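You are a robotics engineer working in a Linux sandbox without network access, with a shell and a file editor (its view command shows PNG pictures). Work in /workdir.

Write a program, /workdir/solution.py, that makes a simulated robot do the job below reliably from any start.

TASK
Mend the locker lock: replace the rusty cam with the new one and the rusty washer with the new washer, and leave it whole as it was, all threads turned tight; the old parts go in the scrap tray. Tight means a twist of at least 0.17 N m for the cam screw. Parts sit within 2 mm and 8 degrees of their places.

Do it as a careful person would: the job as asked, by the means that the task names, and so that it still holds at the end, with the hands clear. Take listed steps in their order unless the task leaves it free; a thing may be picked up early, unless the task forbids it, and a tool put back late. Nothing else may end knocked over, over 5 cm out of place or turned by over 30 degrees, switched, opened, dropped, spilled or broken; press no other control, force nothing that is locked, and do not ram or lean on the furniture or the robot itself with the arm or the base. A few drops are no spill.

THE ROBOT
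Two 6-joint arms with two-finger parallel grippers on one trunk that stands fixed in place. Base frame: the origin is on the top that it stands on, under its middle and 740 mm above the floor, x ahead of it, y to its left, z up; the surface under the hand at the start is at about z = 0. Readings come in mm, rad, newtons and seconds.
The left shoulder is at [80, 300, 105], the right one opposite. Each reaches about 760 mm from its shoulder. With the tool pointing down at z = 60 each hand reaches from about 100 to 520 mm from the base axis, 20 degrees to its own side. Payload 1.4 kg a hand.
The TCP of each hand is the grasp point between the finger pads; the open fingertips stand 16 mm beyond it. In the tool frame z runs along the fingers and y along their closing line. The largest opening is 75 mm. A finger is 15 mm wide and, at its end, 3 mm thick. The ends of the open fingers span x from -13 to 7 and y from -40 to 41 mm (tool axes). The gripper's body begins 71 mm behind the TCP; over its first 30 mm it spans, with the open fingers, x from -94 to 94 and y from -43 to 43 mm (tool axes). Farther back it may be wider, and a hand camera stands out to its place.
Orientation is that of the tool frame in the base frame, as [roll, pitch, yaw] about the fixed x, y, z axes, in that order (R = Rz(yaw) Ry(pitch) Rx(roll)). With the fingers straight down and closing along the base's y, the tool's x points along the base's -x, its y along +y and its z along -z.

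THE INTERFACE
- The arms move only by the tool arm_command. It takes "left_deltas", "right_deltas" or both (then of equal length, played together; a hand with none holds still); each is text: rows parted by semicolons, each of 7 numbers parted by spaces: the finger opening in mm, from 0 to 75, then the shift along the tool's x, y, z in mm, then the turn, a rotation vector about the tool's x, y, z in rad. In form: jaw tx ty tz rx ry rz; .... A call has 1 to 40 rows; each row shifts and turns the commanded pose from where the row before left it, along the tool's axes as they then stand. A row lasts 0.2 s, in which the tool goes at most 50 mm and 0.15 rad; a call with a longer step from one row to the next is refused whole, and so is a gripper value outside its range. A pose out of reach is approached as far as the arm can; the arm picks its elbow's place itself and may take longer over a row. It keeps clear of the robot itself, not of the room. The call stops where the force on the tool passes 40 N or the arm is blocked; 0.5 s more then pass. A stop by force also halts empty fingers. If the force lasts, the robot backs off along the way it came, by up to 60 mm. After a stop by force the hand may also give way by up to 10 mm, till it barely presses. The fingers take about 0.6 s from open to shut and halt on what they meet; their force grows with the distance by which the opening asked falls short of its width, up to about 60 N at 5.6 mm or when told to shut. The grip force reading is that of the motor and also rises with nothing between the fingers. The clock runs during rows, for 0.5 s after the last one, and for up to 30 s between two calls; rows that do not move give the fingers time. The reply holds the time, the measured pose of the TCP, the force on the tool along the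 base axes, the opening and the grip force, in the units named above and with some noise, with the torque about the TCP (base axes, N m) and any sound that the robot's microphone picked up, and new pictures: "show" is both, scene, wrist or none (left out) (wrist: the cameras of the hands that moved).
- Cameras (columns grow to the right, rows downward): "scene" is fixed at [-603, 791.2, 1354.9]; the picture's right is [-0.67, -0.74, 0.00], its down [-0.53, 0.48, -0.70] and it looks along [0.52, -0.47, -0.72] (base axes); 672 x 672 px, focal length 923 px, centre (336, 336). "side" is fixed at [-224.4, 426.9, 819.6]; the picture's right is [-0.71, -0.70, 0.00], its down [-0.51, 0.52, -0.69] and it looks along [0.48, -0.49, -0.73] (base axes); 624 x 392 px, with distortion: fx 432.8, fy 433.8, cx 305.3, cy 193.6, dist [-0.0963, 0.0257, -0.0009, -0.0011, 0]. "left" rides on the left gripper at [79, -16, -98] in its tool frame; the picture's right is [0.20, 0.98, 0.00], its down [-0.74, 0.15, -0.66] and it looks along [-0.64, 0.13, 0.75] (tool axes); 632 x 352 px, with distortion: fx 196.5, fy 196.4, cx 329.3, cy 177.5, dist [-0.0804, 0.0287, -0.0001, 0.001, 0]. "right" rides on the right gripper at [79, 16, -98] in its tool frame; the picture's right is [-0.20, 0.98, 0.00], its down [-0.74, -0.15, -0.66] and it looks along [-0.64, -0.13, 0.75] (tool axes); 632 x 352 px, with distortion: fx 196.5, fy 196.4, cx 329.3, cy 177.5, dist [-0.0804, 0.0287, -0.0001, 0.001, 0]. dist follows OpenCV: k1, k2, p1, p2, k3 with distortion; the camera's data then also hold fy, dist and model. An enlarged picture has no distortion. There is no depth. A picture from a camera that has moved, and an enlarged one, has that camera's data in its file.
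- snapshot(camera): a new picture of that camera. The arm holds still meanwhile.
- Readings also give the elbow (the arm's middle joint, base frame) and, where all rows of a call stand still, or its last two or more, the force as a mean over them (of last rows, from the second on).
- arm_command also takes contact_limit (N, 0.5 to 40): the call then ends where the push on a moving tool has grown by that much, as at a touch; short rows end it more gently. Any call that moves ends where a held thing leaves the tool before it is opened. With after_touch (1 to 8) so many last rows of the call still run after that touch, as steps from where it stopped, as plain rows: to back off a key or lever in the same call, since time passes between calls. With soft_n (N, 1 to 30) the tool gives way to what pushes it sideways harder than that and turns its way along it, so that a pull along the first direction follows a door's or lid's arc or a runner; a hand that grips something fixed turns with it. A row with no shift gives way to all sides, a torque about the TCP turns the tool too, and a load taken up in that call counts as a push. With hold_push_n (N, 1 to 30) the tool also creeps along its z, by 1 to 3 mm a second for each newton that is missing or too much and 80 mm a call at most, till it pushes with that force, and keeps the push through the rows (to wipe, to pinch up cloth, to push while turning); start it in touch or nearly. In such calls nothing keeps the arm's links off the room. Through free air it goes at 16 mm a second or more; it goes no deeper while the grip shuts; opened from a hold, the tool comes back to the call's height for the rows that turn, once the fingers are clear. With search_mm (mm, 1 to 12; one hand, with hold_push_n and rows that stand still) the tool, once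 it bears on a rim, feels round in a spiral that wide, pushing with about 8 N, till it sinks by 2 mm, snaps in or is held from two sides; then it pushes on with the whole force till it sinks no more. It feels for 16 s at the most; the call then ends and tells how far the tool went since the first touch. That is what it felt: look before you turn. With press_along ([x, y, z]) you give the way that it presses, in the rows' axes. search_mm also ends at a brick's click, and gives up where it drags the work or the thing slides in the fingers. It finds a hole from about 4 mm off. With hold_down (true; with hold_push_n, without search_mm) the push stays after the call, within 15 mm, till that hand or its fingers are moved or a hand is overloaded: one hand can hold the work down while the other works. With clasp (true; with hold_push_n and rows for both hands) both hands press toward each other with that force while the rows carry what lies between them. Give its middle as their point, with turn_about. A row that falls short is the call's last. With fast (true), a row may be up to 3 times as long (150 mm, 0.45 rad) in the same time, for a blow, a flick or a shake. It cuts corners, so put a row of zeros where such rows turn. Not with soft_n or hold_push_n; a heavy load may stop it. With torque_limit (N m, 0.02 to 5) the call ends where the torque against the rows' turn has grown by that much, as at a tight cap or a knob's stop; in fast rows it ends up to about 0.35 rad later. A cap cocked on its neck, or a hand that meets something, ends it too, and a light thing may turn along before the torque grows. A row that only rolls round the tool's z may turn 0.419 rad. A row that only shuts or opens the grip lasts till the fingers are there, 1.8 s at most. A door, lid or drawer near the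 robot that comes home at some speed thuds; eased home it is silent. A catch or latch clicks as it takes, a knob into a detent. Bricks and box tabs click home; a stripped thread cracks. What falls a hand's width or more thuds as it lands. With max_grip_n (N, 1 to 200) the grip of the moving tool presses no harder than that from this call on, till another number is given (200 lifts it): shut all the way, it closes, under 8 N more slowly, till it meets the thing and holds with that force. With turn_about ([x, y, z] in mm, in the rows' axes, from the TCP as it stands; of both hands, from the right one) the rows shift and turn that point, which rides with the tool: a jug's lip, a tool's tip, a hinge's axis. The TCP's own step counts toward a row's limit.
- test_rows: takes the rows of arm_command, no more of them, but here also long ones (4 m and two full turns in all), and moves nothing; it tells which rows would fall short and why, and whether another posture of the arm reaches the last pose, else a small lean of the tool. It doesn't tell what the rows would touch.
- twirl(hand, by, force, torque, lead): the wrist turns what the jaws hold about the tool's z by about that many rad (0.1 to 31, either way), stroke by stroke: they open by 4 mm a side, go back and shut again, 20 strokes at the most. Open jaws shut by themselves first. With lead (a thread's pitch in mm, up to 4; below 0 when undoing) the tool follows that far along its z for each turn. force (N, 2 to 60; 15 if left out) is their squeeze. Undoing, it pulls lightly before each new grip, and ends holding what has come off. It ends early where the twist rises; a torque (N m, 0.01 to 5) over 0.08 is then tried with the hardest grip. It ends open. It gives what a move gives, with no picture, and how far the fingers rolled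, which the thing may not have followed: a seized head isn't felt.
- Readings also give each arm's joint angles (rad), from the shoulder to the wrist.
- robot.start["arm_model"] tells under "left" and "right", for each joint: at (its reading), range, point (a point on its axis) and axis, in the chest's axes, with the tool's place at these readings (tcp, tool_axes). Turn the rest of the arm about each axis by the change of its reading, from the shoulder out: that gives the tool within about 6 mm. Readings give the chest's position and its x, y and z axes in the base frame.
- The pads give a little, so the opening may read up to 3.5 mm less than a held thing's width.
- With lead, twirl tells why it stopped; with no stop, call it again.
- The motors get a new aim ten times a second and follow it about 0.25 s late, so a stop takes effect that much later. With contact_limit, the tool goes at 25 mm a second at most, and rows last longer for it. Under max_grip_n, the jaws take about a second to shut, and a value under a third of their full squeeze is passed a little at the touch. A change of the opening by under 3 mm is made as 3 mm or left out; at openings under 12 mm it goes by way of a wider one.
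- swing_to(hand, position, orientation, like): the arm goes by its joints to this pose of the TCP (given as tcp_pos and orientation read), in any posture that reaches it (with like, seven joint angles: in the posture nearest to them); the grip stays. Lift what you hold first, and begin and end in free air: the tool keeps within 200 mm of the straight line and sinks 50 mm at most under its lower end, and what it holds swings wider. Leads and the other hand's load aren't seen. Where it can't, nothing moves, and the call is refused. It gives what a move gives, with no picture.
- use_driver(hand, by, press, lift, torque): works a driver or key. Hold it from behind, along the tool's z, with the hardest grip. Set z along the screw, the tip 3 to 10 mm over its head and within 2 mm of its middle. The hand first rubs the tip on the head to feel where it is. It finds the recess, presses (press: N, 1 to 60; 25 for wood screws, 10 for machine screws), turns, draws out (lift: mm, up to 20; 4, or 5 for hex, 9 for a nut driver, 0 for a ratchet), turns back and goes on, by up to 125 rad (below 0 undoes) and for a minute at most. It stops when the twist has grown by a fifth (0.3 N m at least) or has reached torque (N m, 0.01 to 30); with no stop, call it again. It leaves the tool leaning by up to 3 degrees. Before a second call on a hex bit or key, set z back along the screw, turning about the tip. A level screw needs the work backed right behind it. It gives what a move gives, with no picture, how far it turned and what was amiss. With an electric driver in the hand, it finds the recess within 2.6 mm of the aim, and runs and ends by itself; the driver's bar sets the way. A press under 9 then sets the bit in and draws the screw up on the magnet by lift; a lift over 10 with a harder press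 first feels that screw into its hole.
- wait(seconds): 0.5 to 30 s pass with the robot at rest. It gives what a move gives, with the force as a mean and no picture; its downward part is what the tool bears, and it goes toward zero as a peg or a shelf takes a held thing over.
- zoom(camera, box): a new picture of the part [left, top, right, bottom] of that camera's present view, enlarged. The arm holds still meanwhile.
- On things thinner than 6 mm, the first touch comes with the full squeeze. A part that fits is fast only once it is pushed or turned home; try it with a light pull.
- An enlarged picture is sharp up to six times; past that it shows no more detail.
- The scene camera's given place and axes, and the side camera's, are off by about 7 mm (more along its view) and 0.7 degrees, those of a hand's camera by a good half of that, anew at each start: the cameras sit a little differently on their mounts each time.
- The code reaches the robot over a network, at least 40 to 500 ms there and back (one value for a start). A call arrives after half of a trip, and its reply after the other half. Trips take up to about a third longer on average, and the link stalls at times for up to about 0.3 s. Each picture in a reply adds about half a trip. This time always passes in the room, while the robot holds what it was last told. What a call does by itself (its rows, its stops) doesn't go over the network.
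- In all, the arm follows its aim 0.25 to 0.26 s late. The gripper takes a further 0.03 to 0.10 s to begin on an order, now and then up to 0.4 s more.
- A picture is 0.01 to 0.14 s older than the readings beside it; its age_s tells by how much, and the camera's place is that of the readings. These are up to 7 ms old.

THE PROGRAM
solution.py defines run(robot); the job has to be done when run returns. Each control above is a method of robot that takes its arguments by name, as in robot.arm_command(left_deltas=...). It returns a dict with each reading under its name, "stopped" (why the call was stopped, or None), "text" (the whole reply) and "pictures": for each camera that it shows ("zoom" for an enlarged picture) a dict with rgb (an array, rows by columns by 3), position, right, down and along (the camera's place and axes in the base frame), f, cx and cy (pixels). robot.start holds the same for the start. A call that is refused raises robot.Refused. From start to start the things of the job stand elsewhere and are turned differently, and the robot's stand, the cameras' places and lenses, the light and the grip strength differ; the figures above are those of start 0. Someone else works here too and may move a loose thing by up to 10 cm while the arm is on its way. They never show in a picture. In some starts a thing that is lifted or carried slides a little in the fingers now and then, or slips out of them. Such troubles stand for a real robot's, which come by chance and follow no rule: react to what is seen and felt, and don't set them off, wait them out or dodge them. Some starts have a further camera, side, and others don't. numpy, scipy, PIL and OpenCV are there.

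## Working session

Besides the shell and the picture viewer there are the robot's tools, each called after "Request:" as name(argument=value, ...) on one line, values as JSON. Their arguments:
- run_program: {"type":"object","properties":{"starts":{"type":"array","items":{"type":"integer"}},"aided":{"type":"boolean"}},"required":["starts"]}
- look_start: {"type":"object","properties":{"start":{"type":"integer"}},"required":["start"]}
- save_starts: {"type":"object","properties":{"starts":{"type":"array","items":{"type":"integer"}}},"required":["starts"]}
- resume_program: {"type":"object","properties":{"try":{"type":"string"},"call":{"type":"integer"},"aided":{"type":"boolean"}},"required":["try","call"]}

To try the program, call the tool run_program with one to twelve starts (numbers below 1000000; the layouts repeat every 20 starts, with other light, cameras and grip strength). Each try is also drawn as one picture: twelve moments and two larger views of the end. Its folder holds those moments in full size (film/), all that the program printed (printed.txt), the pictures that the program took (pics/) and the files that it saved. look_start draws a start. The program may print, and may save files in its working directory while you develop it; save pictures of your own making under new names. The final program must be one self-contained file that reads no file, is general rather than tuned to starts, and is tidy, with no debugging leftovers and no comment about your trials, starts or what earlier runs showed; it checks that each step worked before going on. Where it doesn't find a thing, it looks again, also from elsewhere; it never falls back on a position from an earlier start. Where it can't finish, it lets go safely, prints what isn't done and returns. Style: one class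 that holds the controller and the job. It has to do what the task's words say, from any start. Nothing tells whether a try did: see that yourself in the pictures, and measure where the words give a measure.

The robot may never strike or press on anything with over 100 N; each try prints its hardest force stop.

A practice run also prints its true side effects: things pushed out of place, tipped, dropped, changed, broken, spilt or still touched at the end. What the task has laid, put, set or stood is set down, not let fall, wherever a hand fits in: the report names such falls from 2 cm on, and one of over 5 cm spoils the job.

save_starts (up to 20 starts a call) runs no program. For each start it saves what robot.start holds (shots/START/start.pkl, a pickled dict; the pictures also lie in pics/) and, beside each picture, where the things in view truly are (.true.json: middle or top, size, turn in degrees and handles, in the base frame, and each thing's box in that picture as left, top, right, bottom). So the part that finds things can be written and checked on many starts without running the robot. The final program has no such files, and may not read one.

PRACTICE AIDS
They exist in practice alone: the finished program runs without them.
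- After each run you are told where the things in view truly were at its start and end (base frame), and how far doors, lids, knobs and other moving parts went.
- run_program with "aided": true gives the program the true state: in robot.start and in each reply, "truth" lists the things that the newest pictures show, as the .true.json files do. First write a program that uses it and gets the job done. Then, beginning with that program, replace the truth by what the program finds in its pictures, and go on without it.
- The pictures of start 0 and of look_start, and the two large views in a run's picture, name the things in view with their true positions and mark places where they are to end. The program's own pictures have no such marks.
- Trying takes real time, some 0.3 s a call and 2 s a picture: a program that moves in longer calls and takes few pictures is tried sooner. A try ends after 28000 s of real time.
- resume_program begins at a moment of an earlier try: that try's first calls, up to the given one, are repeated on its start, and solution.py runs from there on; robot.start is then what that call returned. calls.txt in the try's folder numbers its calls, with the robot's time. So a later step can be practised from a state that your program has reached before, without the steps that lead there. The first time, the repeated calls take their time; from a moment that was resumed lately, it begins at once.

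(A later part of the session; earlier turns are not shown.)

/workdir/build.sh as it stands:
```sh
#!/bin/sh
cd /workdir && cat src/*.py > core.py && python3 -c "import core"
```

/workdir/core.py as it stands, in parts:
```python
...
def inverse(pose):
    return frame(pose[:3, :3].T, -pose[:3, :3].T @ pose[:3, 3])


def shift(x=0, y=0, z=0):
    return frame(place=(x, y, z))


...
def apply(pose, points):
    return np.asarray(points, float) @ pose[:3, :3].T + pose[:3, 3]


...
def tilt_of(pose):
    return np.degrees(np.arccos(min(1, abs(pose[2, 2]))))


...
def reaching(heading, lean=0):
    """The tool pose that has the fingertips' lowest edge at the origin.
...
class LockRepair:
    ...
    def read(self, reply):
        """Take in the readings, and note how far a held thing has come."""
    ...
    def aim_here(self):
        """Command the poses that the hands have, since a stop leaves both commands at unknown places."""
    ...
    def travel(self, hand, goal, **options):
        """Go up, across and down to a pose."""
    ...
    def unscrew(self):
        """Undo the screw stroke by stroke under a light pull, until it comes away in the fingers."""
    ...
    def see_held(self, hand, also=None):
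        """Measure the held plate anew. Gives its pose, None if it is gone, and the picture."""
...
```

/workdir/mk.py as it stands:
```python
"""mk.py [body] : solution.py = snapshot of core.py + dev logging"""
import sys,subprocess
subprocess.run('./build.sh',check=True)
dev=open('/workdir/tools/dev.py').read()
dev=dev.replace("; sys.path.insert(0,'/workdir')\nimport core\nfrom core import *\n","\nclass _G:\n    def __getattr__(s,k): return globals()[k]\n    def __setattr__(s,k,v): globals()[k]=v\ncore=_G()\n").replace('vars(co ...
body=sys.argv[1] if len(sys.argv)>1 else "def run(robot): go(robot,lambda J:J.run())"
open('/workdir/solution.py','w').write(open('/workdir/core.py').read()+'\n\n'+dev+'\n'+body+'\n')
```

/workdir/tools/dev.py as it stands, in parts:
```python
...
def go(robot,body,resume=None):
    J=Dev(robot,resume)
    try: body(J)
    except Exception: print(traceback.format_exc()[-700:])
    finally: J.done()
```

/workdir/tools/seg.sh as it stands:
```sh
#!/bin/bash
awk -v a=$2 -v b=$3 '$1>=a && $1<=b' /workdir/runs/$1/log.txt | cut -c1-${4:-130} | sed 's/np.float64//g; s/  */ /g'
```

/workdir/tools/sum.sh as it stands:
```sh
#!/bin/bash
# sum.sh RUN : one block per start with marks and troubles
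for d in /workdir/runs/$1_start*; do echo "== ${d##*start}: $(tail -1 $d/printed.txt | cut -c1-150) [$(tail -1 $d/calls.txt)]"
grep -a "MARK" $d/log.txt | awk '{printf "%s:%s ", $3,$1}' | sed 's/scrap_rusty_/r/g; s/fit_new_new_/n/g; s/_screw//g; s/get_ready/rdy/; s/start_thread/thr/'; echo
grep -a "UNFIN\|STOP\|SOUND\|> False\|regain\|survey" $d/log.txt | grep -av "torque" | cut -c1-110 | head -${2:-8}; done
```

Request:
run_program(starts=[81,82,83,84,85,86,87,89,90,91,93,96])

```text
start 81: the program ran to its end; ended at 1996 s after 1376 calls; force stops 0; side effects: none; picture: runs/060_start81/film.png
truly, at the start (base frame, mm): new washer middle [225.0, -40.0, 2.0], turned 34.0 degrees; new cam middle [197.0, 133.0, 18.0], turned -108.0 degrees; cam screw middle [300.0, -90.0, 57.0], turned -90.0 degrees; rusty cam middle [300.0, -79.0, 58.0], turned -90.0 degrees; rusty washer middle [300.0, -90.0, 55.0], turned -90.0 degrees; scrap tray top [379.0, 275.0, 4.0], turned -86.0 degrees; red scrap tray middle [379.0, 275.0, 15.0], turned -86.0 degrees; cross screwdriver middle [390.0, 47.0, 15.0], turned -97.0 degrees; spares board middle [210.0, 92.0, 10.0], turned -108.0 degrees; leaflet middle [609.0, -64.0, 133.0], turned -84.0 degrees
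truly, at the end (base frame, mm): new washer middle [300.0, -90.0, 55.0], turned 92.0 degrees; new cam middle [300.0, -80.0, 58.0], turned -89.0 degrees; cam screw middle [300.0, -90.0, 57.0], turned 99.0 degrees; rusty cam middle [385.0, 296.0, 6.0], turned -176.0 degrees; rusty washer middle [383.0, 253.0, 6.0], turned 41.0 degrees; scrap tray top [379.0, 275.0, 4.0], turned -86.0 degrees; red scrap tray middle [379.0, 275.0, 15.0], turned -86.0 degrees; cross screwdriver middle [390.0, 47.0, 15.0], turned -97.0 degrees; spares board middle [208.0, 90.0, 10.0], turned -109.0 degrees; leaflet middle [609.0, -64.0, 133.0], turned -84.0 degrees
Done: the lock is mended and the old parts are in the tray.

start 82: the program ran to its end; ended at 311 s after 147 calls; force stops 2, the hardest at 40 N; side effects: none; picture: runs/060_start82/film.png
truly, at the start (base frame, mm): new washer middle [187.0, 15.0, 2.0], turned 136.0 degrees; new cam middle [258.0, -76.0, 18.0], turned -104.0 degrees; cam screw middle [300.0, -190.0, 57.0], turned -90.0 degrees; rusty cam middle [300.0, -179.0, 58.0], turned -90.0 degrees; rusty washer middle [300.0, -190.0, 55.0], turned -90.0 degrees; scrap tray top [248.0, 168.0, 4.0], turned -59.0 degrees; leaflet middle [579.0, -312.0, 133.0], turned -76.0 degrees; red scrap tray middle [248.0, 168.0, 15.0], turned -59.0 degrees; cross screwdriver middle [385.0, -96.0, 15.0], turned -86.0 degrees; spares board middle [274.0, -116.0, 10.0], turned -104.0 degrees
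truly, at the end (base frame, mm): new washer middle [187.0, 15.0, 2.0], turned 136.0 degrees; new cam middle [258.0, -76.0, 18.0], turned -104.0 degrees; cam screw middle [290.0, -206.0, 39.0], turned -118.0 degrees; rusty cam middle [300.0, -180.0, 59.0], turned -90.0 degrees; rusty washer middle [300.0, -190.0, 56.0], turned -90.0 degrees; scrap tray top [248.0, 168.0, 4.0], turned -59.0 degrees; leaflet middle [579.0, -312.0, 133.0], turned -76.0 degrees; red scrap tray middle [248.0, 168.0, 15.0], turned -59.0 degrees; spares board middle [274.0, -116.0, 10.0], turned -104.0 degrees; cross screwdriver middle [385.0, -96.0, 15.0], turned -86.0 degrees
Stopped, as the rusty cam is out of reach. Not done: scrap the rusty cam; scrap the rusty washer; fit the new washer; fit the new cam; put the screw back and tighten it; check the lock.

start 83: the program ran to its end; ended at 981 s after 531 calls; force stops 0; side effects: none; picture: runs/060_start83/film.png
truly, at the start (base frame, mm): new washer middle [187.0, 101.0, 2.0], turned -68.0 degrees; new cam middle [268.0, 174.0, 18.0], turned -98.0 degrees; cam screw middle [300.0, -40.0, 57.0], turned -90.0 degrees; rusty cam middle [300.0, -29.0, 58.0], turned -90.0 degrees; rusty washer middle [300.0, -40.0, 55.0], turned -90.0 degrees; scrap tray top [301.0, 326.0, 4.0], turned -69.0 degrees; red scrap tray middle [301.0, 326.0, 15.0], turned -69.0 degrees; leaflet middle [574.0, -256.0, 133.0], turned -97.0 degrees; spares board middle [288.0, 137.0, 10.0], turned -98.0 degrees; cross screwdriver middle [383.0, 75.0, 15.0], turned -89.0 degrees
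truly, at the end (base frame, mm): new washer middle [300.0, -40.0, 55.0], turned -86.0 degrees; new cam middle [300.0, -30.0, 58.0], turned -89.0 degrees; cam screw middle [300.0, -40.0, 57.0], turned 69.0 degrees; rusty cam middle [298.0, 351.0, 6.0], turned -164.0 degrees; rusty washer middle [312.0, 311.0, 6.0], turned 2.0 degrees; scrap tray top [301.0, 326.0, 4.0], turned -69.0 degrees; red scrap tray middle [301.0, 326.0, 15.0], turned -69.0 degrees; leaflet middle [574.0, -256.0, 133.0], turned -97.0 degrees; spares board middle [288.0, 137.0, 10.0], turned -98.0 degrees; cross screwdriver middle [383.0, 75.0, 15.0], turned -89.0 degrees
Done: the lock is mended and the old parts are in the tray.

start 84: the program ran to its end; ended at 1030 s after 502 calls; force stops 0; side effects: none; picture: runs/060_start84/film.png
truly, at the start (base frame, mm): new washer middle [191.0, -63.0, 2.0], turned -55.0 degrees; new cam middle [267.0, -26.0, 18.0], turned -88.0 degrees; cam screw middle [300.0, -190.0, 57.0], turned -90.0 degrees; rusty cam middle [300.0, -179.0, 58.0], turned -90.0 degrees; rusty washer middle [300.0, -190.0, 55.0], turned -90.0 degrees; scrap tray top [188.0, 152.0, 4.0], turned -64.0 degrees; leaflet middle [614.0, -304.0, 133.0], turned -94.0 degrees; cross screwdriver middle [429.0, -93.0, 15.0], turned -90.0 degrees; red scrap tray middle [188.0, 152.0, 15.0], turned -64.0 degrees; spares board middle [293.0, -60.0, 10.0], turned -88.0 degrees
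truly, at the end (base frame, mm): new washer middle [300.0, -190.0, 55.0], turned -88.0 degrees; new cam middle [300.0, -179.0, 58.0], turned -89.0 degrees; cam screw middle [300.0, -190.0, 57.0], turned 50.0 degrees; rusty cam middle [186.0, 145.0, 6.0], turned -107.0 degrees; rusty washer middle [191.0, 126.0, 8.0], turned -104.0 degrees; scrap tray top [186.0, 153.0, 4.0], turned -64.0 degrees; leaflet middle [614.0, -304.0, 133.0], turned -94.0 degrees; red scrap tray middle [186.0, 153.0, 15.0], turned -64.0 degrees; cross screwdriver middle [429.0, -93.0, 15.0], turned -90.0 degrees; spares board middle [295.0, -60.0, 10.0], turned -89.0 degrees
Done: the lock is mended and the old parts are in the tray.

start 85: the program ran to its end; ended at 906 s after 530 calls; force stops 0; side effects: none; picture: runs/060_start85/film.png
truly, at the start (base frame, mm): new washer middle [218.0, 0.0, 10.0], turned 21.0 degrees; new cam middle [175.0, -29.0, 18.0], turned -62.0 degrees; cam screw middle [300.0, -190.0, 57.0], turned -90.0 degrees; rusty cam middle [300.0, -179.0, 58.0], turned -90.0 degrees; rusty washer middle [300.0, -190.0, 55.0], turned -90.0 degrees; scrap tray top [235.0, 135.0, 4.0], turned -110.0 degrees; leaflet middle [578.0, -308.0, 133.0], turned -103.0 degrees; red scrap tray middle [235.0, 135.0, 15.0], turned -110.0 degrees; cross screwdriver middle [371.0, -60.0, 15.0], turned -81.0 degrees; spares board middle [213.0, -48.0, 10.0], turned -62.0 degrees
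truly, at the end (base frame, mm): new washer middle [300.0, -190.0, 55.0], turned -88.0 degrees; new cam middle [300.0, -179.0, 58.0], turned -89.0 degrees; cam screw middle [300.0, -190.0, 57.0], turned 50.0 degrees; rusty cam middle [229.0, 134.0, 6.0], turned -111.0 degrees; rusty washer middle [226.0, 112.0, 8.0], turned -22.0 degrees; scrap tray top [235.0, 135.0, 4.0], turned -110.0 degrees; leaflet middle [578.0, -308.0, 133.0], turned -103.0 degrees; red scrap tray middle [235.0, 135.0, 15.0], turned -110.0 degrees; cross screwdriver middle [371.0, -60.0, 15.0], turned -81.0 degrees; spares board middle [214.0, -48.0, 10.0], turned -62.0 degrees
Done: the lock is mended and the old parts are in the tray.

start 86: the program ran to its end; ended at 751 s after 381 calls; force stops 0; side effects: none; picture: runs/060_start86/film.png
truly, at the start (base frame, mm): new washer middle [198.0, -160.0, 8.0], turned -116.0 degrees; new cam middle [133.0, -71.0, 18.0], turned -60.0 degrees; cam screw middle [300.0, -190.0, 57.0], turned -90.0 degrees; rusty cam middle [300.0, -179.0, 58.0], turned -90.0 degrees; rusty washer middle [300.0, -190.0, 55.0], turned -90.0 degrees; scrap tray top [216.0, 159.0, 4.0], turned -103.0 degrees; leaflet middle [567.0, -186.0, 133.0], turned -89.0 degrees; red scrap tray middle [216.0, 159.0, 15.0], turned -103.0 degrees; cross screwdriver middle [320.0, -43.0, 15.0], turned -69.0 degrees; spares board middle [172.0, -89.0, 10.0], turned -60.0 degrees
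truly, at the end (base frame, mm): new washer middle [211.0, -153.0, 7.0], turned -108.0 degrees; new cam middle [133.0, -67.0, 18.0], turned -61.0 degrees; cam screw middle [200.0, -67.0, 18.0], turned 62.0 degrees; rusty cam middle [213.0, 156.0, 6.0], turned -114.0 degrees; rusty washer middle [210.0, 135.0, 8.0], turned -23.0 degrees; scrap tray top [214.0, 160.0, 4.0], turned -103.0 degrees; leaflet middle [567.0, -186.0, 133.0], turned -89.0 degrees; red scrap tray middle [214.0, 160.0, 15.0], turned -103.0 degrees; cross screwdriver middle [320.0, -43.0, 15.0], turned -69.0 degrees; spares board middle [171.0, -84.0, 10.0], turned -61.0 degrees
Stopped, as the new washer can't be picked up. Not done: fit the new washer; fit the new cam; put the screw back and tighten it; check the lock.

start 87: the program ran to its end; ended at 735 s after 482 calls; force stops 0; side effects: none; picture: runs/060_start87/film.png
truly, at the start (base frame, mm): new washer middle [89.0, -18.0, 6.0], turned 128.0 degrees; new cam middle [141.0, 71.0, 18.0], turned -99.0 degrees; cam screw middle [300.0, -90.0, 57.0], turned -90.0 degrees; rusty cam middle [300.0, -79.0, 58.0], turned -90.0 degrees; rusty washer middle [300.0, -90.0, 55.0], turned -90.0 degrees; scrap tray top [304.0, 294.0, 4.0], turned -64.0 degrees; red scrap tray middle [304.0, 294.0, 15.0], turned -64.0 degrees; leaflet middle [575.0, -173.0, 133.0], turned -84.0 degrees; cross screwdriver middle [349.0, 16.0, 15.0], turned -98.0 degrees; spares board middle [160.0, 33.0, 10.0], turned -99.0 degrees
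truly, at the end (base frame, mm): new washer middle [300.0, -90.0, 56.0], turned 3.0 degrees; new cam middle [210.0, 62.0, 10.0], turned -111.0 degrees; cam screw middle [193.0, 27.0, 18.0], turned 15.0 degrees; rusty cam middle [299.0, 320.0, 6.0], turned -91.0 degrees; rusty washer middle [317.0, 282.0, 6.0], turned -8.0 degrees; scrap tray top [304.0, 294.0, 4.0], turned -64.0 degrees; red scrap tray middle [304.0, 294.0, 15.0], turned -64.0 degrees; leaflet middle [575.0, -173.0, 133.0], turned -84.0 degrees; cross screwdriver middle [349.0, 16.0, 15.0], turned -98.0 degrees; spares board middle [160.0, 33.0, 10.0], turned -99.0 degrees
Stopped, as the new cam is out of reach. Not done: fit the new cam; put the screw back and tighten it; check the lock.

start 89: the program ran to its end; ended at 896 s after 459 calls; force stops 0; side effects: none; picture: runs/060_start89/film.png
truly, at the start (base frame, mm): new washer middle [193.0, -1.0, 2.0], turned -106.0 degrees; new cam middle [227.0, 140.0, 18.0], turned -88.0 degrees; cam screw middle [300.0, -90.0, 57.0], turned -90.0 degrees; rusty cam middle [300.0, -79.0, 58.0], turned -90.0 degrees; rusty washer middle [300.0, -90.0, 55.0], turned -90.0 degrees; scrap tray top [313.0, 278.0, 4.0], turned -55.0 degrees; red scrap tray middle [313.0, 278.0, 15.0], turned -55.0 degrees; spares board middle [253.0, 107.0, 10.0], turned -88.0 degrees; cross screwdriver middle [369.0, 20.0, 15.0], turned -101.0 degrees; leaflet middle [583.0, -67.0, 133.0], turned -85.0 degrees
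truly, at the end (base frame, mm): new washer middle [300.0, -90.0, 55.0], turned -91.0 degrees; new cam middle [301.0, -80.0, 58.0], turned -96.0 degrees; cam screw middle [300.0, -90.0, 57.0], turned 71.0 degrees; rusty cam middle [300.0, 298.0, 6.0], turned -89.0 degrees; scrap tray top [313.0, 278.0, 4.0], turned -55.0 degrees; red scrap tray middle [313.0, 278.0, 15.0], turned -55.0 degrees; spares board middle [253.0, 107.0, 10.0], turned -88.0 degrees; cross screwdriver middle [369.0, 20.0, 15.0], turned -101.0 degrees; leaflet middle [583.0, -67.0, 133.0], turned -85.0 degrees
Done: the lock is mended and the old parts are in the tray.

start 90: the program ran to its end; ended at 974 s after 467 calls; force stops 0; side effects: none; picture: runs/060_start90/film.png
truly, at the start (base frame, mm): new washer middle [173.0, 76.0, 2.0], turned 71.0 degrees; new cam middle [247.0, 115.0, 18.0], turned -75.0 degrees; cam screw middle [300.0, -40.0, 57.0], turned -90.0 degrees; rusty cam middle [300.0, -29.0, 58.0], turned -90.0 degrees; rusty washer middle [300.0, -40.0, 55.0], turned -90.0 degrees; scrap tray top [313.0, 335.0, 4.0], turned -60.0 degrees; red scrap tray middle [313.0, 335.0, 15.0], turned -60.0 degrees; leaflet middle [573.0, -116.0, 133.0], turned -85.0 degrees; cross screwdriver middle [420.0, 56.0, 15.0], turned -90.0 degrees; spares board middle [280.0, 88.0, 10.0], turned -75.0 degrees
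truly, at the end (base frame, mm): new washer middle [300.0, -40.0, 55.0], turned -180.0 degrees; new cam middle [300.0, -29.0, 58.0], turned -91.0 degrees; cam screw middle [300.0, -40.0, 57.0], turned 78.0 degrees; rusty cam middle [305.0, 352.0, 6.0], turned 14.0 degrees; rusty washer middle [327.0, 318.0, 6.0], turned 4.0 degrees; scrap tray top [313.0, 335.0, 4.0], turned -60.0 degrees; red scrap tray middle [313.0, 335.0, 15.0], turned -60.0 degrees; spares board middle [280.0, 88.0, 10.0], turned -75.0 degrees; leaflet middle [573.0, -116.0, 133.0], turned -85.0 degrees; cross screwdriver middle [420.0, 56.0, 15.0], turned -90.0 degrees
Done: the lock is mended and the old parts are in the tray.

start 91: the program ran to its end; ended at 652 s after 279 calls; force stops 0; side effects: none; picture: runs/060_start91/film.png
truly, at the start (base frame, mm): new washer middle [183.0, 39.0, 10.0], turned 95.0 degrees; new cam middle [132.0, 19.0, 18.0], turned -72.0 degrees; cam screw middle [300.0, -90.0, 57.0], turned -90.0 degrees; rusty cam middle [300.0, -79.0, 58.0], turned -90.0 degrees; rusty washer middle [300.0, -90.0, 55.0], turned -90.0 degrees; scrap tray top [361.0, 274.0, 4.0], turned -126.0 degrees; red scrap tray middle [361.0, 274.0, 15.0], turned -126.0 degrees; leaflet middle [595.0, -110.0, 133.0], turned -95.0 degrees; cross screwdriver middle [318.0, 43.0, 15.0], turned -90.0 degrees; spares board middle [167.0, -6.0, 10.0], turned -72.0 degrees
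truly, at the end (base frame, mm): new washer middle [183.0, 39.0, 10.0], turned 95.0 degrees; new cam middle [132.0, 19.0, 18.0], turned -72.0 degrees; cam screw middle [199.0, 6.0, 18.0], turned 36.0 degrees; rusty cam middle [261.0, -92.0, 2.0], turned 105.0 degrees; rusty washer middle [324.0, -53.0, 6.0], turned -64.0 degrees; scrap tray top [361.0, 274.0, 4.0], turned -126.0 degrees; red scrap tray middle [361.0, 274.0, 15.0], turned -126.0 degrees; cross screwdriver middle [318.0, 43.0, 15.0], turned -90.0 degrees; leaflet middle [595.0, -110.0, 133.0], turned -95.0 degrees
Stopped, as not found: rusty cam. Not done: scrap the rusty cam; scrap the rusty washer; fit the new washer; fit the new cam; put the screw back and tighten it; check the lock.

start 93: the program ran to its end; ended at 580 s after 430 calls; force stops 0; side effects: none; picture: runs/060_start93/film.png
truly, at the start (base frame, mm): new washer middle [170.0, -255.0, 2.0], turned 65.0 degrees; new cam middle [184.0, -113.0, 18.0], turned -127.0 degrees; cam screw middle [300.0, -190.0, 57.0], turned -90.0 degrees; rusty cam middle [300.0, -179.0, 58.0], turned -90.0 degrees; rusty washer middle [300.0, -190.0, 55.0], turned -90.0 degrees; scrap tray top [174.0, 87.0, 4.0], turned -71.0 degrees; leaflet middle [569.0, -174.0, 133.0], turned -89.0 degrees; spares board middle [183.0, -156.0, 10.0], turned -127.0 degrees; cross screwdriver middle [323.0, -44.0, 15.0], turned -86.0 degrees; red scrap tray middle [174.0, 87.0, 15.0], turned -71.0 degrees
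truly, at the end (base frame, mm): new washer middle [300.0, -190.0, 56.0], turned 92.0 degrees; new cam middle [299.0, -180.0, 59.0], turned -88.0 degrees; cam screw middle [208.0, -175.0, 18.0], turned 14.0 degrees; rusty cam middle [178.0, 71.0, 6.0], turned -110.0 degrees; rusty washer middle [165.0, 98.0, 7.0], turned -16.0 degrees; scrap tray top [174.0, 87.0, 4.0], turned -71.0 degrees; leaflet middle [569.0, -174.0, 133.0], turned -89.0 degrees; spares board middle [183.0, -156.0, 10.0], turned -127.0 degrees; red scrap tray middle [174.0, 87.0, 15.0], turned -71.0 degrees; cross screwdriver middle [323.0, -44.0, 15.0], turned -86.0 degrees
Stopped, as the screw can't be taken up. Not done: put the screw back and tighten it; check the lock.

start 96: the program ran to its end; ended at 1062 s after 524 calls; force stops 0; side effects: none; picture: runs/060_start96/film.png
truly, at the start (base frame, mm): new washer middle [129.0, 21.0, 2.0], turned 78.0 degrees; new cam middle [169.0, -2.0, 18.0], turned -108.0 degrees; cam screw middle [300.0, -190.0, 57.0], turned -90.0 degrees; rusty cam middle [300.0, -179.0, 58.0], turned -90.0 degrees; rusty washer middle [300.0, -190.0, 55.0], turned -90.0 degrees; scrap tray top [235.0, 169.0, 4.0], turned -108.0 degrees; leaflet middle [578.0, -400.0, 133.0], turned -81.0 degrees; red scrap tray middle [235.0, 169.0, 15.0], turned -108.0 degrees; cross screwdriver middle [397.0, 5.0, 15.0], turned -59.0 degrees; spares board middle [182.0, -42.0, 10.0], turned -108.0 degrees
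truly, at the end (base frame, mm): new washer middle [300.0, -190.0, 55.0], turned -2.0 degrees; new cam middle [301.0, -179.0, 58.0], turned -94.0 degrees; cam screw middle [300.0, -190.0, 57.0], turned 63.0 degrees; rusty cam middle [226.0, 148.0, 6.0], turned -110.0 degrees; rusty washer middle [232.0, 165.0, 9.0], turned -111.0 degrees; scrap tray top [237.0, 168.0, 4.0], turned -108.0 degrees; leaflet middle [578.0, -400.0, 133.0], turned -81.0 degrees; red scrap tray middle [237.0, 168.0, 15.0], turned -108.0 degrees; cross screwdriver middle [397.0, 5.0, 15.0], turned -59.0 degrees; spares board middle [182.0, -42.0, 10.0], turned -108.0 degrees
Done: the lock is mended and the old parts are in the tray.
```

```bash
cd /workdir && tools/sum.sh 060 10
```

```text
== 81: Done: the lock is mended and the old parts are in the tray. [1376 1996.1 s arm_command]
rdy:30 unscrew:132 rcam:196 rwasher:224 nwasher:292 park:1172 ncam:1225 take:1244 thr:1271 
18 survey ['.', 'right'] ->  w 60.0 60.0 t 24.3
155 STOP stopped in row 6 (left hand): the held thing left the tool; the commanded pose is now the measured on
160 lay_down ['left', 'tray'] -> False w 0.0 8.9 t 345.4
167 regain ['left', 'rusty cam'] ->  w 59.7 8.9 t 352.4
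167 in_tray ['rusty cam'] -> False w 59.7 8.9 t 352.4
198 pick ['.', 'rusty washer'] -> False w 60.4 8.9 t 424.1
561 seat ['left'] -> False w 22.4 8.9 t 879.1
571 regain ['left', 'new cam'] ->  w 60.4 8.9 t 896.9
844 seat ['left'] -> False w 22.4 8.9 t 1205.3
854 regain ['left', 'new cam'] ->  w 59.5 8.9 t 1222.5
== 82: Stopped, as the rusty cam is out of reach. Not done: scrap the rusty cam; scrap the rusty washer; fit the new washer; fit the new cam; put the screw b [147 311.4 s arm_command]
rdy:27 unscrew:140 
48 STOP stopped in row 3 (right hand): the force on the tool passed its limit at 40 N (the readings are from a
113 STOP stopped in row 1 (right hand): the force on the tool passed its limit at 40 N (the readings are from 
UNFINISHED the rusty cam is out of reach ['go', '<lambda>', 'run', 'f', 'scrap', 'fetch', 'choose_grip']
UNFINISHED the block for the screw can't be reached ['<lambda>', 'run', 'f', 'withdraw', 'f', 'park_screw', 'g
141 STOP stopped in row 2 (right hand): the force on the tool changed by as much as was asked; the commanded p
== 83: Done: the lock is mended and the old parts are in the tray. [531 981.1 s arm_command]
rdy:34 unscrew:144 rcam:208 rwasher:240 nwasher:306 ncam:410 thr:436 
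22 survey ['.', 'right'] ->  w 59.8 59.8 t 31.6
169 STOP stopped in row 6 (left hand): the held thing left the tool; the commanded pose is now the measured on
174 lay_down ['left', 'tray'] -> False w 0.0 8.8 t 363.2
178 regain ['left', 'rusty cam'] ->  w 60.5 8.8 t 370.1
178 in_tray ['rusty cam'] -> False w 60.5 8.8 t 370.1
== 84: Done: the lock is mended and the old parts are in the tray. [502 1030.2 s arm_command]
rdy:26 unscrew:175 park:209 rcam:235 rwasher:265 nwasher:303 ncam:370 take:388 thr:406 
40 pinch_head ['.', np.float64(-82.46)] -> False w 59.9 23.8 t 66.1
74 pinch_head ['.', np.float64(-82.46)] -> False w 59.9 24.1 t 143.3
83 pinch_head ['.', np.float64(-82.46)] -> False w 59.9 24.1 t 155.5
102 pinch_head ['.', np.float64(-82.46)] -> False w 59.9 24.1 t 201.7
107 pinch_head ['.', np.float64(-82.46)] -> False w 59.9 24.1 t 208.0
115 pinch_head ['.', np.float64(-82.46)] -> False w 59.9 24.1 t 219.1
326 pick ['.', 'new cam'] -> False w 59.9 38.4 t 629.5
== 85: Done: the lock is mended and the old parts are in the tray. [530 906.0 s arm_command]
rdy:26 unscrew:130 park:194 rcam:217 rwasher:241 nwasher:299 ncam:402 take:421 thr:441 
326 STOP stopped in row 4 (right hand): the held thing left the tool; the commanded pose is now the measured o
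331 pick ['.', 'new cam'] -> False w 60.1 38.0 t 527.7
358 pick ['.', 'new cam'] -> False w 60.1 59.1 t 563.0
== 86: Stopped, as the new washer can't be picked up. Not done: fit the new washer; fit the new cam; put the screw back and tighten it; check the lock. [381 750.6 s arm_command]
rdy:30 unscrew:140 park:167 rcam:193 rwasher:217 
235 pick ['.', 'new washer'] -> False w 59.9 39.1 t 491.6
267 pick ['.', 'new washer'] -> False w 59.9 45.5 t 546.9
286 pick ['.', 'new washer'] -> False w 59.9 38.5 t 581.8
315 STOP stopped in row 1 (right hand): the held thing left the tool; the commanded pose is now the measured o
321 pick ['.', 'new washer'] -> False w 59.9 45.5 t 638.2
340 pick ['.', 'new washer'] -> False w 59.9 45.5 t 671.7
368 pick ['.', 'new washer'] -> False w 59.9 45.5 t 717.5
375 pick ['.', 'new washer'] -> False w 59.9 60.5 t 736.5
UNFINISHED the new washer can't be picked up ['run', 'go', '<lambda>', 'run', 'f', 'fit_new', 'fetch']
== 87: Stopped, as the new cam is out of reach. Not done: fit the new cam; put the screw back and tighten it; check the lock. [482 735.4 s arm_command]
rdy:40 unscrew:144 rcam:200 rwasher:224 nwasher:388 park:480 
28 survey ['.', 'right'] ->  w 60.1 60.1 t 33.7
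172 pick ['.', 'rusty cam'] -> False w 37.9 9.0 t 340.4
244 seat ['left'] -> False w 30.4 9.0 t 464.2
256 regain ['left', 'new washer'] ->  w 60.5 9.0 t 483.6
418 STOP stopped in row 7 (left hand): the held thing left the tool; the commanded pose is now the measured on
423 seat ['left'] -> False w 0.0 9.0 t 672.5
427 regain ['left', 'new cam'] ->  w 59.8 9.0 t 676.9
UNFINISHED the new cam is out of reach ['go', '<lambda>', 'run', 'f', 'fit_new', 'fetch', 'choose_grip']
== 89: Done: the lock is mended and the old parts are in the tray. [459 895.4 s arm_command]
rdy:31 unscrew:136 rcam:195 rwasher:223 nwasher:270 ncam:333 thr:358 
19 survey ['.', 'right'] ->  w 60.0 60.0 t 24.4
161 STOP stopped in row 5 (left hand): the held thing left the tool; the commanded pose is now the measured on
166 pick ['.', 'rusty cam'] -> False w 38.1 9.3 t 339.8
== 90: Done: the lock is mended and the old parts are in the tray. [467 974.0 s arm_command]
rdy:26 unscrew:139 rcam:170 rwasher:198 nwasher:288 ncam:340 thr:361 
== 91: Stopped, as not found: rusty cam. Not done: scrap the rusty cam; scrap the rusty washer; fit the new washer; fit the new cam; put the screw back and t [279 651.8 s arm_command]
rdy:30 unscrew:134 park:277 
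18 survey ['.', 'right'] ->  w 60.0 60.0 t 30.1
156 STOP stopped in row 6 (left hand): the held thing left the tool; the commanded pose is now the measured on
161 lay_down ['left', 'tray'] -> False w 0.0 9.3 t 411.6
166 regain ['left', 'rusty cam'] ->  w 60.1 9.2 t 419.8
166 in_tray ['rusty cam'] -> False w 60.1 9.2 t 419.8
183 pick ['.', 'rusty cam'] -> False w 60.1 9.0 t 438.4
205 pick ['.', 'rusty cam'] -> False w 31.2 9.0 t 462.9
UNFINISHED not found: rusty cam ['f', 'scrap', 'fetch', 'f', 'find', 'f', 'survey']
== 93: Stopped, as the screw can't be taken up. Not done: put the screw back and tighten it; check the lock. [430 580.0 s arm_command]
rdy:30 unscrew:140 park:162 rcam:199 rwasher:238 nwasher:375 ncam:420 
UNFINISHED the screw can't be taken up ['run', 'go', '<lambda>', 'run', 'put_screw_back', 'f', 'take_screw']
== 96: Done: the lock is mended and the old parts are in the tray. [524 1062.3 s arm_command]
rdy:27 unscrew:136 park:175 rcam:199 rwasher:224 nwasher:268 ncam:305 take:322 thr:370 
488 tighten [] -> False w 59.8 24.1 t 989.6
```

```bash
cd /workdir && for r in 047 048 049 060; do echo $r $(ls -d runs/${r}_start* | wc -l); grep -a "left the tool" runs/${r}_start*/log.txt | sed 's/runs\///; s/\/log.txt//' | cut -c1-60; done; tools/seg.sh 060_start81 133 168; ls runs/060_start81
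```

```text
047 2
048 8
048_start43:153 STOP stopped in row 4 (left hand): the held 
048_start47:158 STOP stopped in row 1 (left hand): the held 
048_start56:186 STOP stopped in row 3 (right hand): the held
048_start58:184 STOP stopped in row 4 (left hand): the held 
049 8
049_start67:1030 STOP stopped in row 4 (right hand): the hel
049_start79:507 STOP stopped in row 12 (right hand): the hel
060 12
060_start81:155 STOP stopped in row 6 (left hand): the held 
060_start83:169 STOP stopped in row 6 (left hand): the held 
060_start85:326 STOP stopped in row 4 (right hand): the held
060_start86:315 STOP stopped in row 1 (right hand): the held
060_start87:418 STOP stopped in row 7 (left hand): the held 
060_start89:161 STOP stopped in row 5 (left hand): the held 
060_start91:156 STOP stopped in row 6 (left hand): the held 
135 fit ? OK 0.85 0.65 [301.15 -95.27 63.44] yaw 85.4 [-0.7 1.3]
135 plan left cost 11.6 h180 l15 open 38 slack 8
137 fit ? OK 0.85 0.64 [300.98 -95.19 64.08] yaw 85.6 [-0.8 1.4]
140 trim True 3 [ 2.1 -1.4 -6.4] -> [-0.69 -0.14 -0.63] [-0.5 -0.4 0.1]
141 fit ? OK 0.81 0.64 [300.58 -95.33 63.94] yaw 85.6 [-0.8 1.4]
144 trim True 3 [ 0.5 0.1 -7.2] -> [-0.33 -0.84 -0.64] [-0.9 -0.7 0.1]
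146 fit ? OK 0.80 0.60 [300.41 -95.19 63.79] yaw 85.5 [-0.9 1.4]
151 trim True 5 [ 1.2 -0.2 -1.7] -> [-0.6 -0.3 -0.39] [-0.9 -0.6 0.1]
154 pick ['.', 'rusty cam'] -> True w 22.0 8.9 t 332.1
155 STOP stopped in row 6 (left hand): the held thing left the tool; the commanded pose is now the measured one
159 red (array([379.8, 278.4, 32. ]), 91)
160 lay_down ['left', 'tray'] -> False w 0.0 8.9 t 345.4
164 fit CAM NO 0.41 0.63 [304.8 -13.61 28.54] yaw -34.5 [2.6 4.6]
164 fit CAM NO 0.38 0.55 [313.1 -19.5 14.62] yaw -108.4 [-24.3 2.6]
165 fit CAM NO 0.47 0.58 [297.32 -2.39 52.37] yaw -88.1 [-6.3 -3.6]
165 fit CAM NO 0.40 0.56 [297.54 -1.89 51. ] yaw -64.8 [ -3.8 -27.2]
167 fit CAM OK 0.96 0.60 [267.2 8.64 5.01] yaw -63.1 [-0.1 1. ]
167 find ['left', 'rusty cam'] -> w 59.7 8.9 t 352.4
167 regain ['left', 'rusty cam'] -> w 59.7 8.9 t 352.4
167 in_tray ['rusty cam'] -> False w 59.7 8.9 t 352.4
167 plan None
167 plan left cost 4.2 h0 l0 open 38 slack 15
calls.txt
film
film.png
fit_new_new_cam.pkl
fit_new_new_washer.pkl
fits.pkl
get_ready.pkl
log.txt
park_screw.pkl
pics
printed.txt
scrap_rusty_cam.pkl
scrap_rusty_washer.pkl
solution.py
start_thread.pkl
take_screw.pkl
unscrew.pkl
```

```bash
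cd /workdir && tools/seg.sh 060_start91 135 280 | grep -av "trim True" | cut -c1-105 | head -90
```

```text
135 plan None
135 plan left cost 11.2 h180 l15 open 38 slack 15
138 fit ? OK 0.84 0.65 [300.53 -97.74 62.96] yaw 88.2 [-1. 1.4]
138 plan left cost 11.7 h180 l15 open 38 slack 8
140 fit ? OK 0.80 0.64 [300.09 -97.39 63.9 ] yaw 88.3 [-1.2 1.3]
143 fit ? OK 0.77 0.64 [299.15 -97.88 63.77] yaw 88.2 [-1.1 1.3]
148 fit ? OK 0.77 0.60 [299.42 -97.13 63.66] yaw 88.2 [-1.3 1.3]
155 pick ['.', 'rusty cam'] -> True w 22.1 9.3 t 395.9
156 STOP stopped in row 6 (left hand): the held thing left the tool; the commanded pose is now the measur
160 red (array([361.1, 276.3, 32.5]), 52)
161 lay_down ['left', 'tray'] -> False w 0.0 9.3 t 411.6
165 fit CAM NO 0.50 0.26 [314.54 -43.58 27.71] yaw -93.9 [-4.2 -0.3]
165 fit CAM NO 0.61 0.21 [325.81 -73.12 -1.21] yaw 125.5 [ 15.7 -21.7]
166 fit CAM NO 0.61 0.21 [304.2 -29.08 54.38] yaw -66.1 [0.7 0.3]
166 fit CAM OK 0.57 0.27 [312.91 -39.89 33.8 ] yaw -83.0 [ 11.5 -29.2]
166 find ['left', 'rusty cam'] -> w 60.1 9.2 t 419.8
166 regain ['left', 'rusty cam'] -> w 60.1 9.2 t 419.8
166 in_tray ['rusty cam'] -> False w 60.1 9.2 t 419.8
181 plan left cost 6.8 h0 l44 open 38 slack 15
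183 fit CAM NO 0.43 0.69 [317.17 -39.68 40.02] yaw 110.2 [ 5.9 -34.6]
183 fit CAM NO 0.38 0.70 [317.25 -50.87 25.48] yaw 71.1 [ 9.5 14.7]
183 pick ['.', 'rusty cam'] -> False w 60.1 9.0 t 438.4
185 fit CAM OK 0.95 0.64 [266.94 -22.35 5.22] yaw -71.3 [-2.2 -1.2]
185 find ['left', 'rusty cam'] -> w 60.1 9.0 t 443.0
200 plan left cost 8.3 h0 l15 open 38 slack 15
202 fit CAM OK 0.92 0.65 [265.26 -23.68 6.08] yaw -70.4 [-1.2 0.7]
203 fit BOARD OK 0.87 0.48 [166.98 -9.91 8.23] yaw 106.2 [-1.5 0.6]
203 plan left cost 8.9 h0 l10 open 31 slack 8
205 fit CAM NO 0.20 0.62 [265.27 -30.1 4.09] yaw -71.9 [-6.5 0.8]
205 pick ['.', 'rusty cam'] -> False w 31.2 9.0 t 462.9
207 fit CAM NO 0.50 0.69 [316.44 -51.2 24.56] yaw -92.9 [-2.3 0.4]
207 fit CAM NO 0.50 0.73 [325.27 -63.37 11.82] yaw 104.8 [ 0. -16.9]
208 fit CAM NO 0.51 0.71 [308.58 -48.54 37.35] yaw 95.2 [ 7.6 -3. ]
208 fit CAM NO 0.52 0.61 [314.66 -48.92 26.9 ] yaw -59.1 [ 10.5 -21.6]
210 fit CAM NO 0.41 0.73 [322.41 -60.96 15.33] yaw 95.2 [-1.3 0.1]
210 fit CAM NO 0.41 0.73 [324.62 -62.49 11.95] yaw 100.2 [-4.6 -7.9]
213 fit CAM NO 0.45 0.74 [294.44 -28.21 40.96] yaw 95.1 [ 9.5 -2.1]
213 fit CAM NO 0.49 0.73 [297.34 -32.37 36.76] yaw 114.3 [ 8.4 -26.8]
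216 fit CAM NO 0.34 0.75 [309.55 -27.28 29.43] yaw -100.1 [-0.2 -1.4]
216 fit CAM NO 0.44 0.73 [305. -24.19 38.12] yaw 99.7 [ 1.9 -27. ]
233 fit CAM NO 0.43 0.69 [322.06 -45. 19.48] yaw -148.7 [3.7 0. ]
233 fit CAM NO 0.37 0.73 [318.29 -52.48 14.63] yaw 87.0 [ -7.2 -29.9]
234 fit CAM NO 0.46 0.69 [318.56 -38.59 30.16] yaw -150.8 [ 6.3 -0.6]
234 fit CAM NO 0.42 0.73 [310.26 -29.32 50.55] yaw 92.1 [ -1.3 -28.1]
253 fit BOARD OK 0.91 0.58 [171.15 -4.17 10.85] yaw 111.5 [ 0.2 -0.4]
255 fit HELD_SCREW OK 0.75 0.31 [202.99 5.44 49.97] yaw 109.9 [0.4 0.5]
255 fit BLOCK OK 0.95 0.63 [202.49 7.04 25.37] yaw 111.2 [ 0.2 -0.9]
257 fit HELD_SCREW OK 0.71 0.30 [202.78 4.94 42.43] yaw 110.0 [ 0.2 -0.4]
257 fit BLOCK OK 0.95 0.49 [202.28 7.1 24.89] yaw 111.1 [ 0.2 -0.9]
261 fit BLOCK OK 0.95 0.44 [202.33 7.35 25.09] yaw 111.2 [ 0.1 -0.8]
261 tip [-0.7 -0.1 3.7]
263 fit BLOCK OK 0.94 0.33 [202.21 7.07 25.27] yaw 111.2 [ 0.2 -0.8]
263 tip [-0.1 0.2 0.2]
265 fit BLOCK OK 0.94 0.44 [202.71 6.73 25.08] yaw 111.1 [ 0.1 -0.8]
265 tip [ 1.2 -1. 0. ]
267 fit BLOCK OK 0.94 0.42 [202.7 7.14 25.22] yaw 111.1 [ 0.1 -0.9]
267 tip [ 1. -0.9 -0.4]
269 fit BLOCK OK 0.94 0.35 [202.59 6.73 25.55] yaw 111.1 [ 0.1 -0.8]
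269 tip [ 0.8 -0.7 -1.4]
271 fit BLOCK OK 0.94 0.32 [202.6 6.84 25.49] yaw 111.1 [ 0.2 -0.8]
271 tip [ 0.7 -0.7 -1.6]
273 fit BLOCK OK 0.94 0.32 [202.46 6.96 25.29] yaw 111.2 [ 0.2 -0.8]
273 tip [ 0.5 -0.5 -2.4]
273 lower_screw ['.', '.', (110.0)] -> True w 41.2 8.8 t 635.7
277 let_go ['right', 24] -> w 41.2 23.8 t 643.6
277 MARK park_screw 643.6
279 withdraw [] -> w 41.2 33.9 t 651.8
```

```bash
cd /workdir && for r in 048 049 060; do for d in runs/${r}_start*; do echo -n "${d#runs/}: "; grep -a "pick \[.*True\|left the tool" $d/log.txt | sed "s/pick \['.', '//; s/'\] -> True w//; s/ t .*//; s/STOP stopped in row/SLIP/; s/(\(.\).*/\1/; s/rusty /r/; s/new /n/; s/asher//" | tr '\n' ';' | cut -c1-210; echo; done; done | grep -v '^$'
```

```text
048_start40: 179 rcam 22.2 9.0;204 rw 30.4 9.0;231 nw 30.1 9.0;375 ncam 22.4 8.9;
048_start42: 199 rcam 59.8 22.4;225 rw 59.8 30.4;395 nw 59.8 30.4;428 ncam 59.8 22.4;
048_start43: 149 rcam 22.1 9.1;153 SLIP 4 l;178 rcam 22.6 9.0;199 rw 30.4 9.1;221 nw 30.1 9.1;294 ncam 43.5 9.0;
048_start45: 196 rcam 38.1 22.4;221 rw 38.1 30.4;243 nw 38.1 30.4;286 ncam 38.1 22.4;
048_start47: 153 rcam 22.0 8.9;158 SLIP 1 l;176 rw 30.2 9.1;
048_start53: 175 rcam 60.0 22.3;199 rw 60.0 30.5;309 nw 60.0 30.5;366 ncam 60.0 22.3;
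048_start56: 186 SLIP 3 r;
048_start58: 155 rcam 22.1 9.0;184 SLIP 4 l;210 rw 30.2 9.0;436 nw 42.0 30.5;479 ncam 42.0 22.4;
049_start63: 164 rcam 22.2 9.0;188 rw 30.5 9.0;212 nw 30.2 9.0;318 ncam 43.5 9.0;
049_start66: 174 rcam 60.0 22.2;199 rw 60.0 30.4;274 nw 60.0 30.4;320 ncam 60.0 22.4;
049_start67: 160 rcam 22.3 9.6;185 rw 30.2 9.6;312 nw 30.4 9.6;352 nw 30.2 9.6;414 ncam 22.6 9.6;690 ncam 22.6 9.6;1030 SLIP 4 r;
049_start68: 156 rcam 22.6 8.9;189 rw 30.7 8.9;265 nw 41.4 30.3;315 ncam 59.6 22.6;
049_start73: 188 rcam 60.0 23.0;221 rw 60.0 30.5;355 nw 60.0 30.5;395 ncam 60.0 22.3;
049_start76: 167 rcam 60.1 22.5;194 rw 60.1 30.4;222 nw 60.1 30.5;261 ncam 60.1 22.3;
049_start78: 
049_start79: 187 rcam 43.7 9.1;214 rw 30.2 9.1;238 nw 30.4 9.1;507 SLIP 12 r;
060_start81: 154 rcam 22.0 8.9;155 SLIP 6 l;187 rcam 22.4 8.9;215 rw 30.2 8.9;246 nw 30.0 8.9;312 ncam 22.2 8.9;593 ncam 22.2 8.9;875 ncam 22.2 8.9;1199 ncam 60.4 22.2;
060_start82: 
060_start83: 168 rcam 43.5 8.8;169 SLIP 6 l;199 rcam 22.4 8.8;231 rw 30.3 8.8;261 nw 30.3 8.8;325 ncam 22.4 8.8;
060_start84: 226 rcam 59.9 22.4;256 rw 59.9 30.5;280 nw 59.9 30.2;346 ncam 59.9 43.7;
060_start85: 208 rcam 60.1 22.4;232 rw 60.1 30.0;266 nw 60.1 30.4;326 SLIP 4 r;380 ncam 60.1 22.4;
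060_start86: 184 rcam 59.9 22.3;208 rw 59.9 30.4;315 SLIP 1 r;
060_start87: 191 rcam 43.5 9.0;215 rw 30.5 9.0;244 nw 30.4 9.0;293 nw 30.5 9.0;417 ncam 22.3 9.0;418 SLIP 7 l;
060_start89: 161 SLIP 5 l;186 rcam 43.5 9.0;214 rw 30.2 9.0;239 nw 30.2 9.0;286 ncam 22.2 9.0;
060_start90: 161 rcam 22.3 8.9;189 rw 30.4 8.9;214 nw 30.4 8.9;310 ncam 22.3 8.9;
060_start91: 155 rcam 22.1 9.3;156 SLIP 6 l;
060_start93: 188 rcam 60.1 22.3;227 rw 60.1 30.4;340 nw 60.1 30.4;390 ncam 60.1 22.3;
060_start96: 190 rcam 59.8 22.4;215 rw 59.8 30.6;247 nw 59.8 30.3;286 ncam 59.8 22.4;
```

```bash
cd /workdir && cat > /tmp/body2.py <<'EOF'
def body(J):
    h=J.left;J.read(J.robot.start);h.jaw=0
    grip=shift(0,0,-2.5)@reaching(180,15)
    h.held=Record(name='rusty cam',width=24,pose=inverse(grip))
    for k in range(3):
        p,v=J.see_held(h)
        if p is None: print('gone');break
        t=inverse(h.held.pose)
        print('tips in part',apply(t,[(-4.2,11,16),(7,11,16),(-4.2,-11,16),(7,-11,16)]).round(2).tolist(),'tilt',round(tilt_of(p),1),'w',h.width,J.robot.last['left_grasp_force'])
        if k==0: J.read(J.robot.wait(seconds=5))
        if k==1: J.aim_here();J.travel(h,shift(370,270,100)@reaching(0))
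def run(robot): go(robot,body,'/workdir/runs/060_start%s/unscrew.pkl'%open('/tmp/which').read().strip())
EOF
python3 mk.py "$(sed "s/%open('\/tmp\/which').read().strip()/%81/" /tmp/body2.py)"
```

```text
(no output)
```

Request:
resume_program(try="060_start81", call=154)

```text
start 81: the program ran to its end; ended at 339 s after 3 calls; force stops 0; side effects: rp screw is still touched; picture: runs/061_start81/film.png
truly, at the start (base frame, mm): new washer middle [225.0, -40.0, 2.0], turned 34.0 degrees; new cam middle [197.0, 133.0, 18.0], turned -108.0 degrees; cam screw middle [300.0, -90.0, 57.0], turned -90.0 degrees; rusty cam middle [300.0, -79.0, 58.0], turned -90.0 degrees; rusty washer middle [300.0, -90.0, 55.0], turned -90.0 degrees; scrap tray top [379.0, 275.0, 4.0], turned -86.0 degrees; red scrap tray middle [379.0, 275.0, 15.0], turned -86.0 degrees; cross screwdriver middle [390.0, 47.0, 15.0], turned -97.0 degrees; spares board middle [210.0, 92.0, 10.0], turned -108.0 degrees; leaflet middle [609.0, -64.0, 133.0], turned -84.0 degrees
truly, at the end (base frame, mm): new washer middle [225.0, -40.0, 2.0], turned 34.0 degrees; new cam middle [197.0, 133.0, 18.0], turned -108.0 degrees; cam screw middle [363.0, -402.0, 112.0], turned -77.0 degrees; rusty cam middle [246.0, 3.0, 2.0], turned 72.0 degrees; rusty washer middle [274.0, -86.0, 36.0], turned -78.0 degrees; scrap tray top [379.0, 275.0, 4.0], turned -86.0 degrees; cross screwdriver middle [390.0, 47.0, 15.0], turned -97.0 degrees; spares board middle [210.0, 92.0, 10.0], turned -108.0 degrees; leaflet middle [609.0, -64.0, 133.0], turned -84.0 degrees; red scrap tray middle [379.0, 275.0, 15.0], turned -86.0 degrees
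tips in part [[-8.14, -11.04, 0.81], [2.73, -11.0, -1.88], [-8.13, 10.96, 1.15], [2.74, 11.0, -1.54]] tilt 3.0 w 22.0 54.7
gone
```

```bash
cd /workdir; cat runs/061_start81/log.txt | cut -c1-200; tail -5 runs/061_start81/calls.txt; ls runs/061_start81/pics; python3 - <<'EOF'
import cv2,glob,numpy as np
f=sorted(glob.glob('/workdir/runs/061_start81/pics/*.png'))+[sorted(glob.glob('/workdir/runs/060_start81/pics/146*.png'))[0]]
print(f)
ims=[cv2.resize(cv2.imread(x),(632,352)) for x in f[-3:]]
cv2.imwrite('/workdir/pics/a.png',np.hstack(ims))
EOF
```

```text
133   fit CAM NO 0.69 0.64 [300.52 -95.55  96.26] yaw 85.5 [-1.7  2.5]
133   fit CAM OK 0.69 0.64 [300.52 -95.55  96.26] yaw 85.5 [-1.7  2.5]
153 330.2 s arm_command
154 332.1 s arm_command
155 332.3 s zoom
156 339.1 s wait
157 339.3 s zoom
188_zoom.json
188_zoom.png
190_zoom.json
190_zoom.pngTraceback (most recent call last):
  File "<stdin>", line 2, in <module>
IndexError: list index out of range
```

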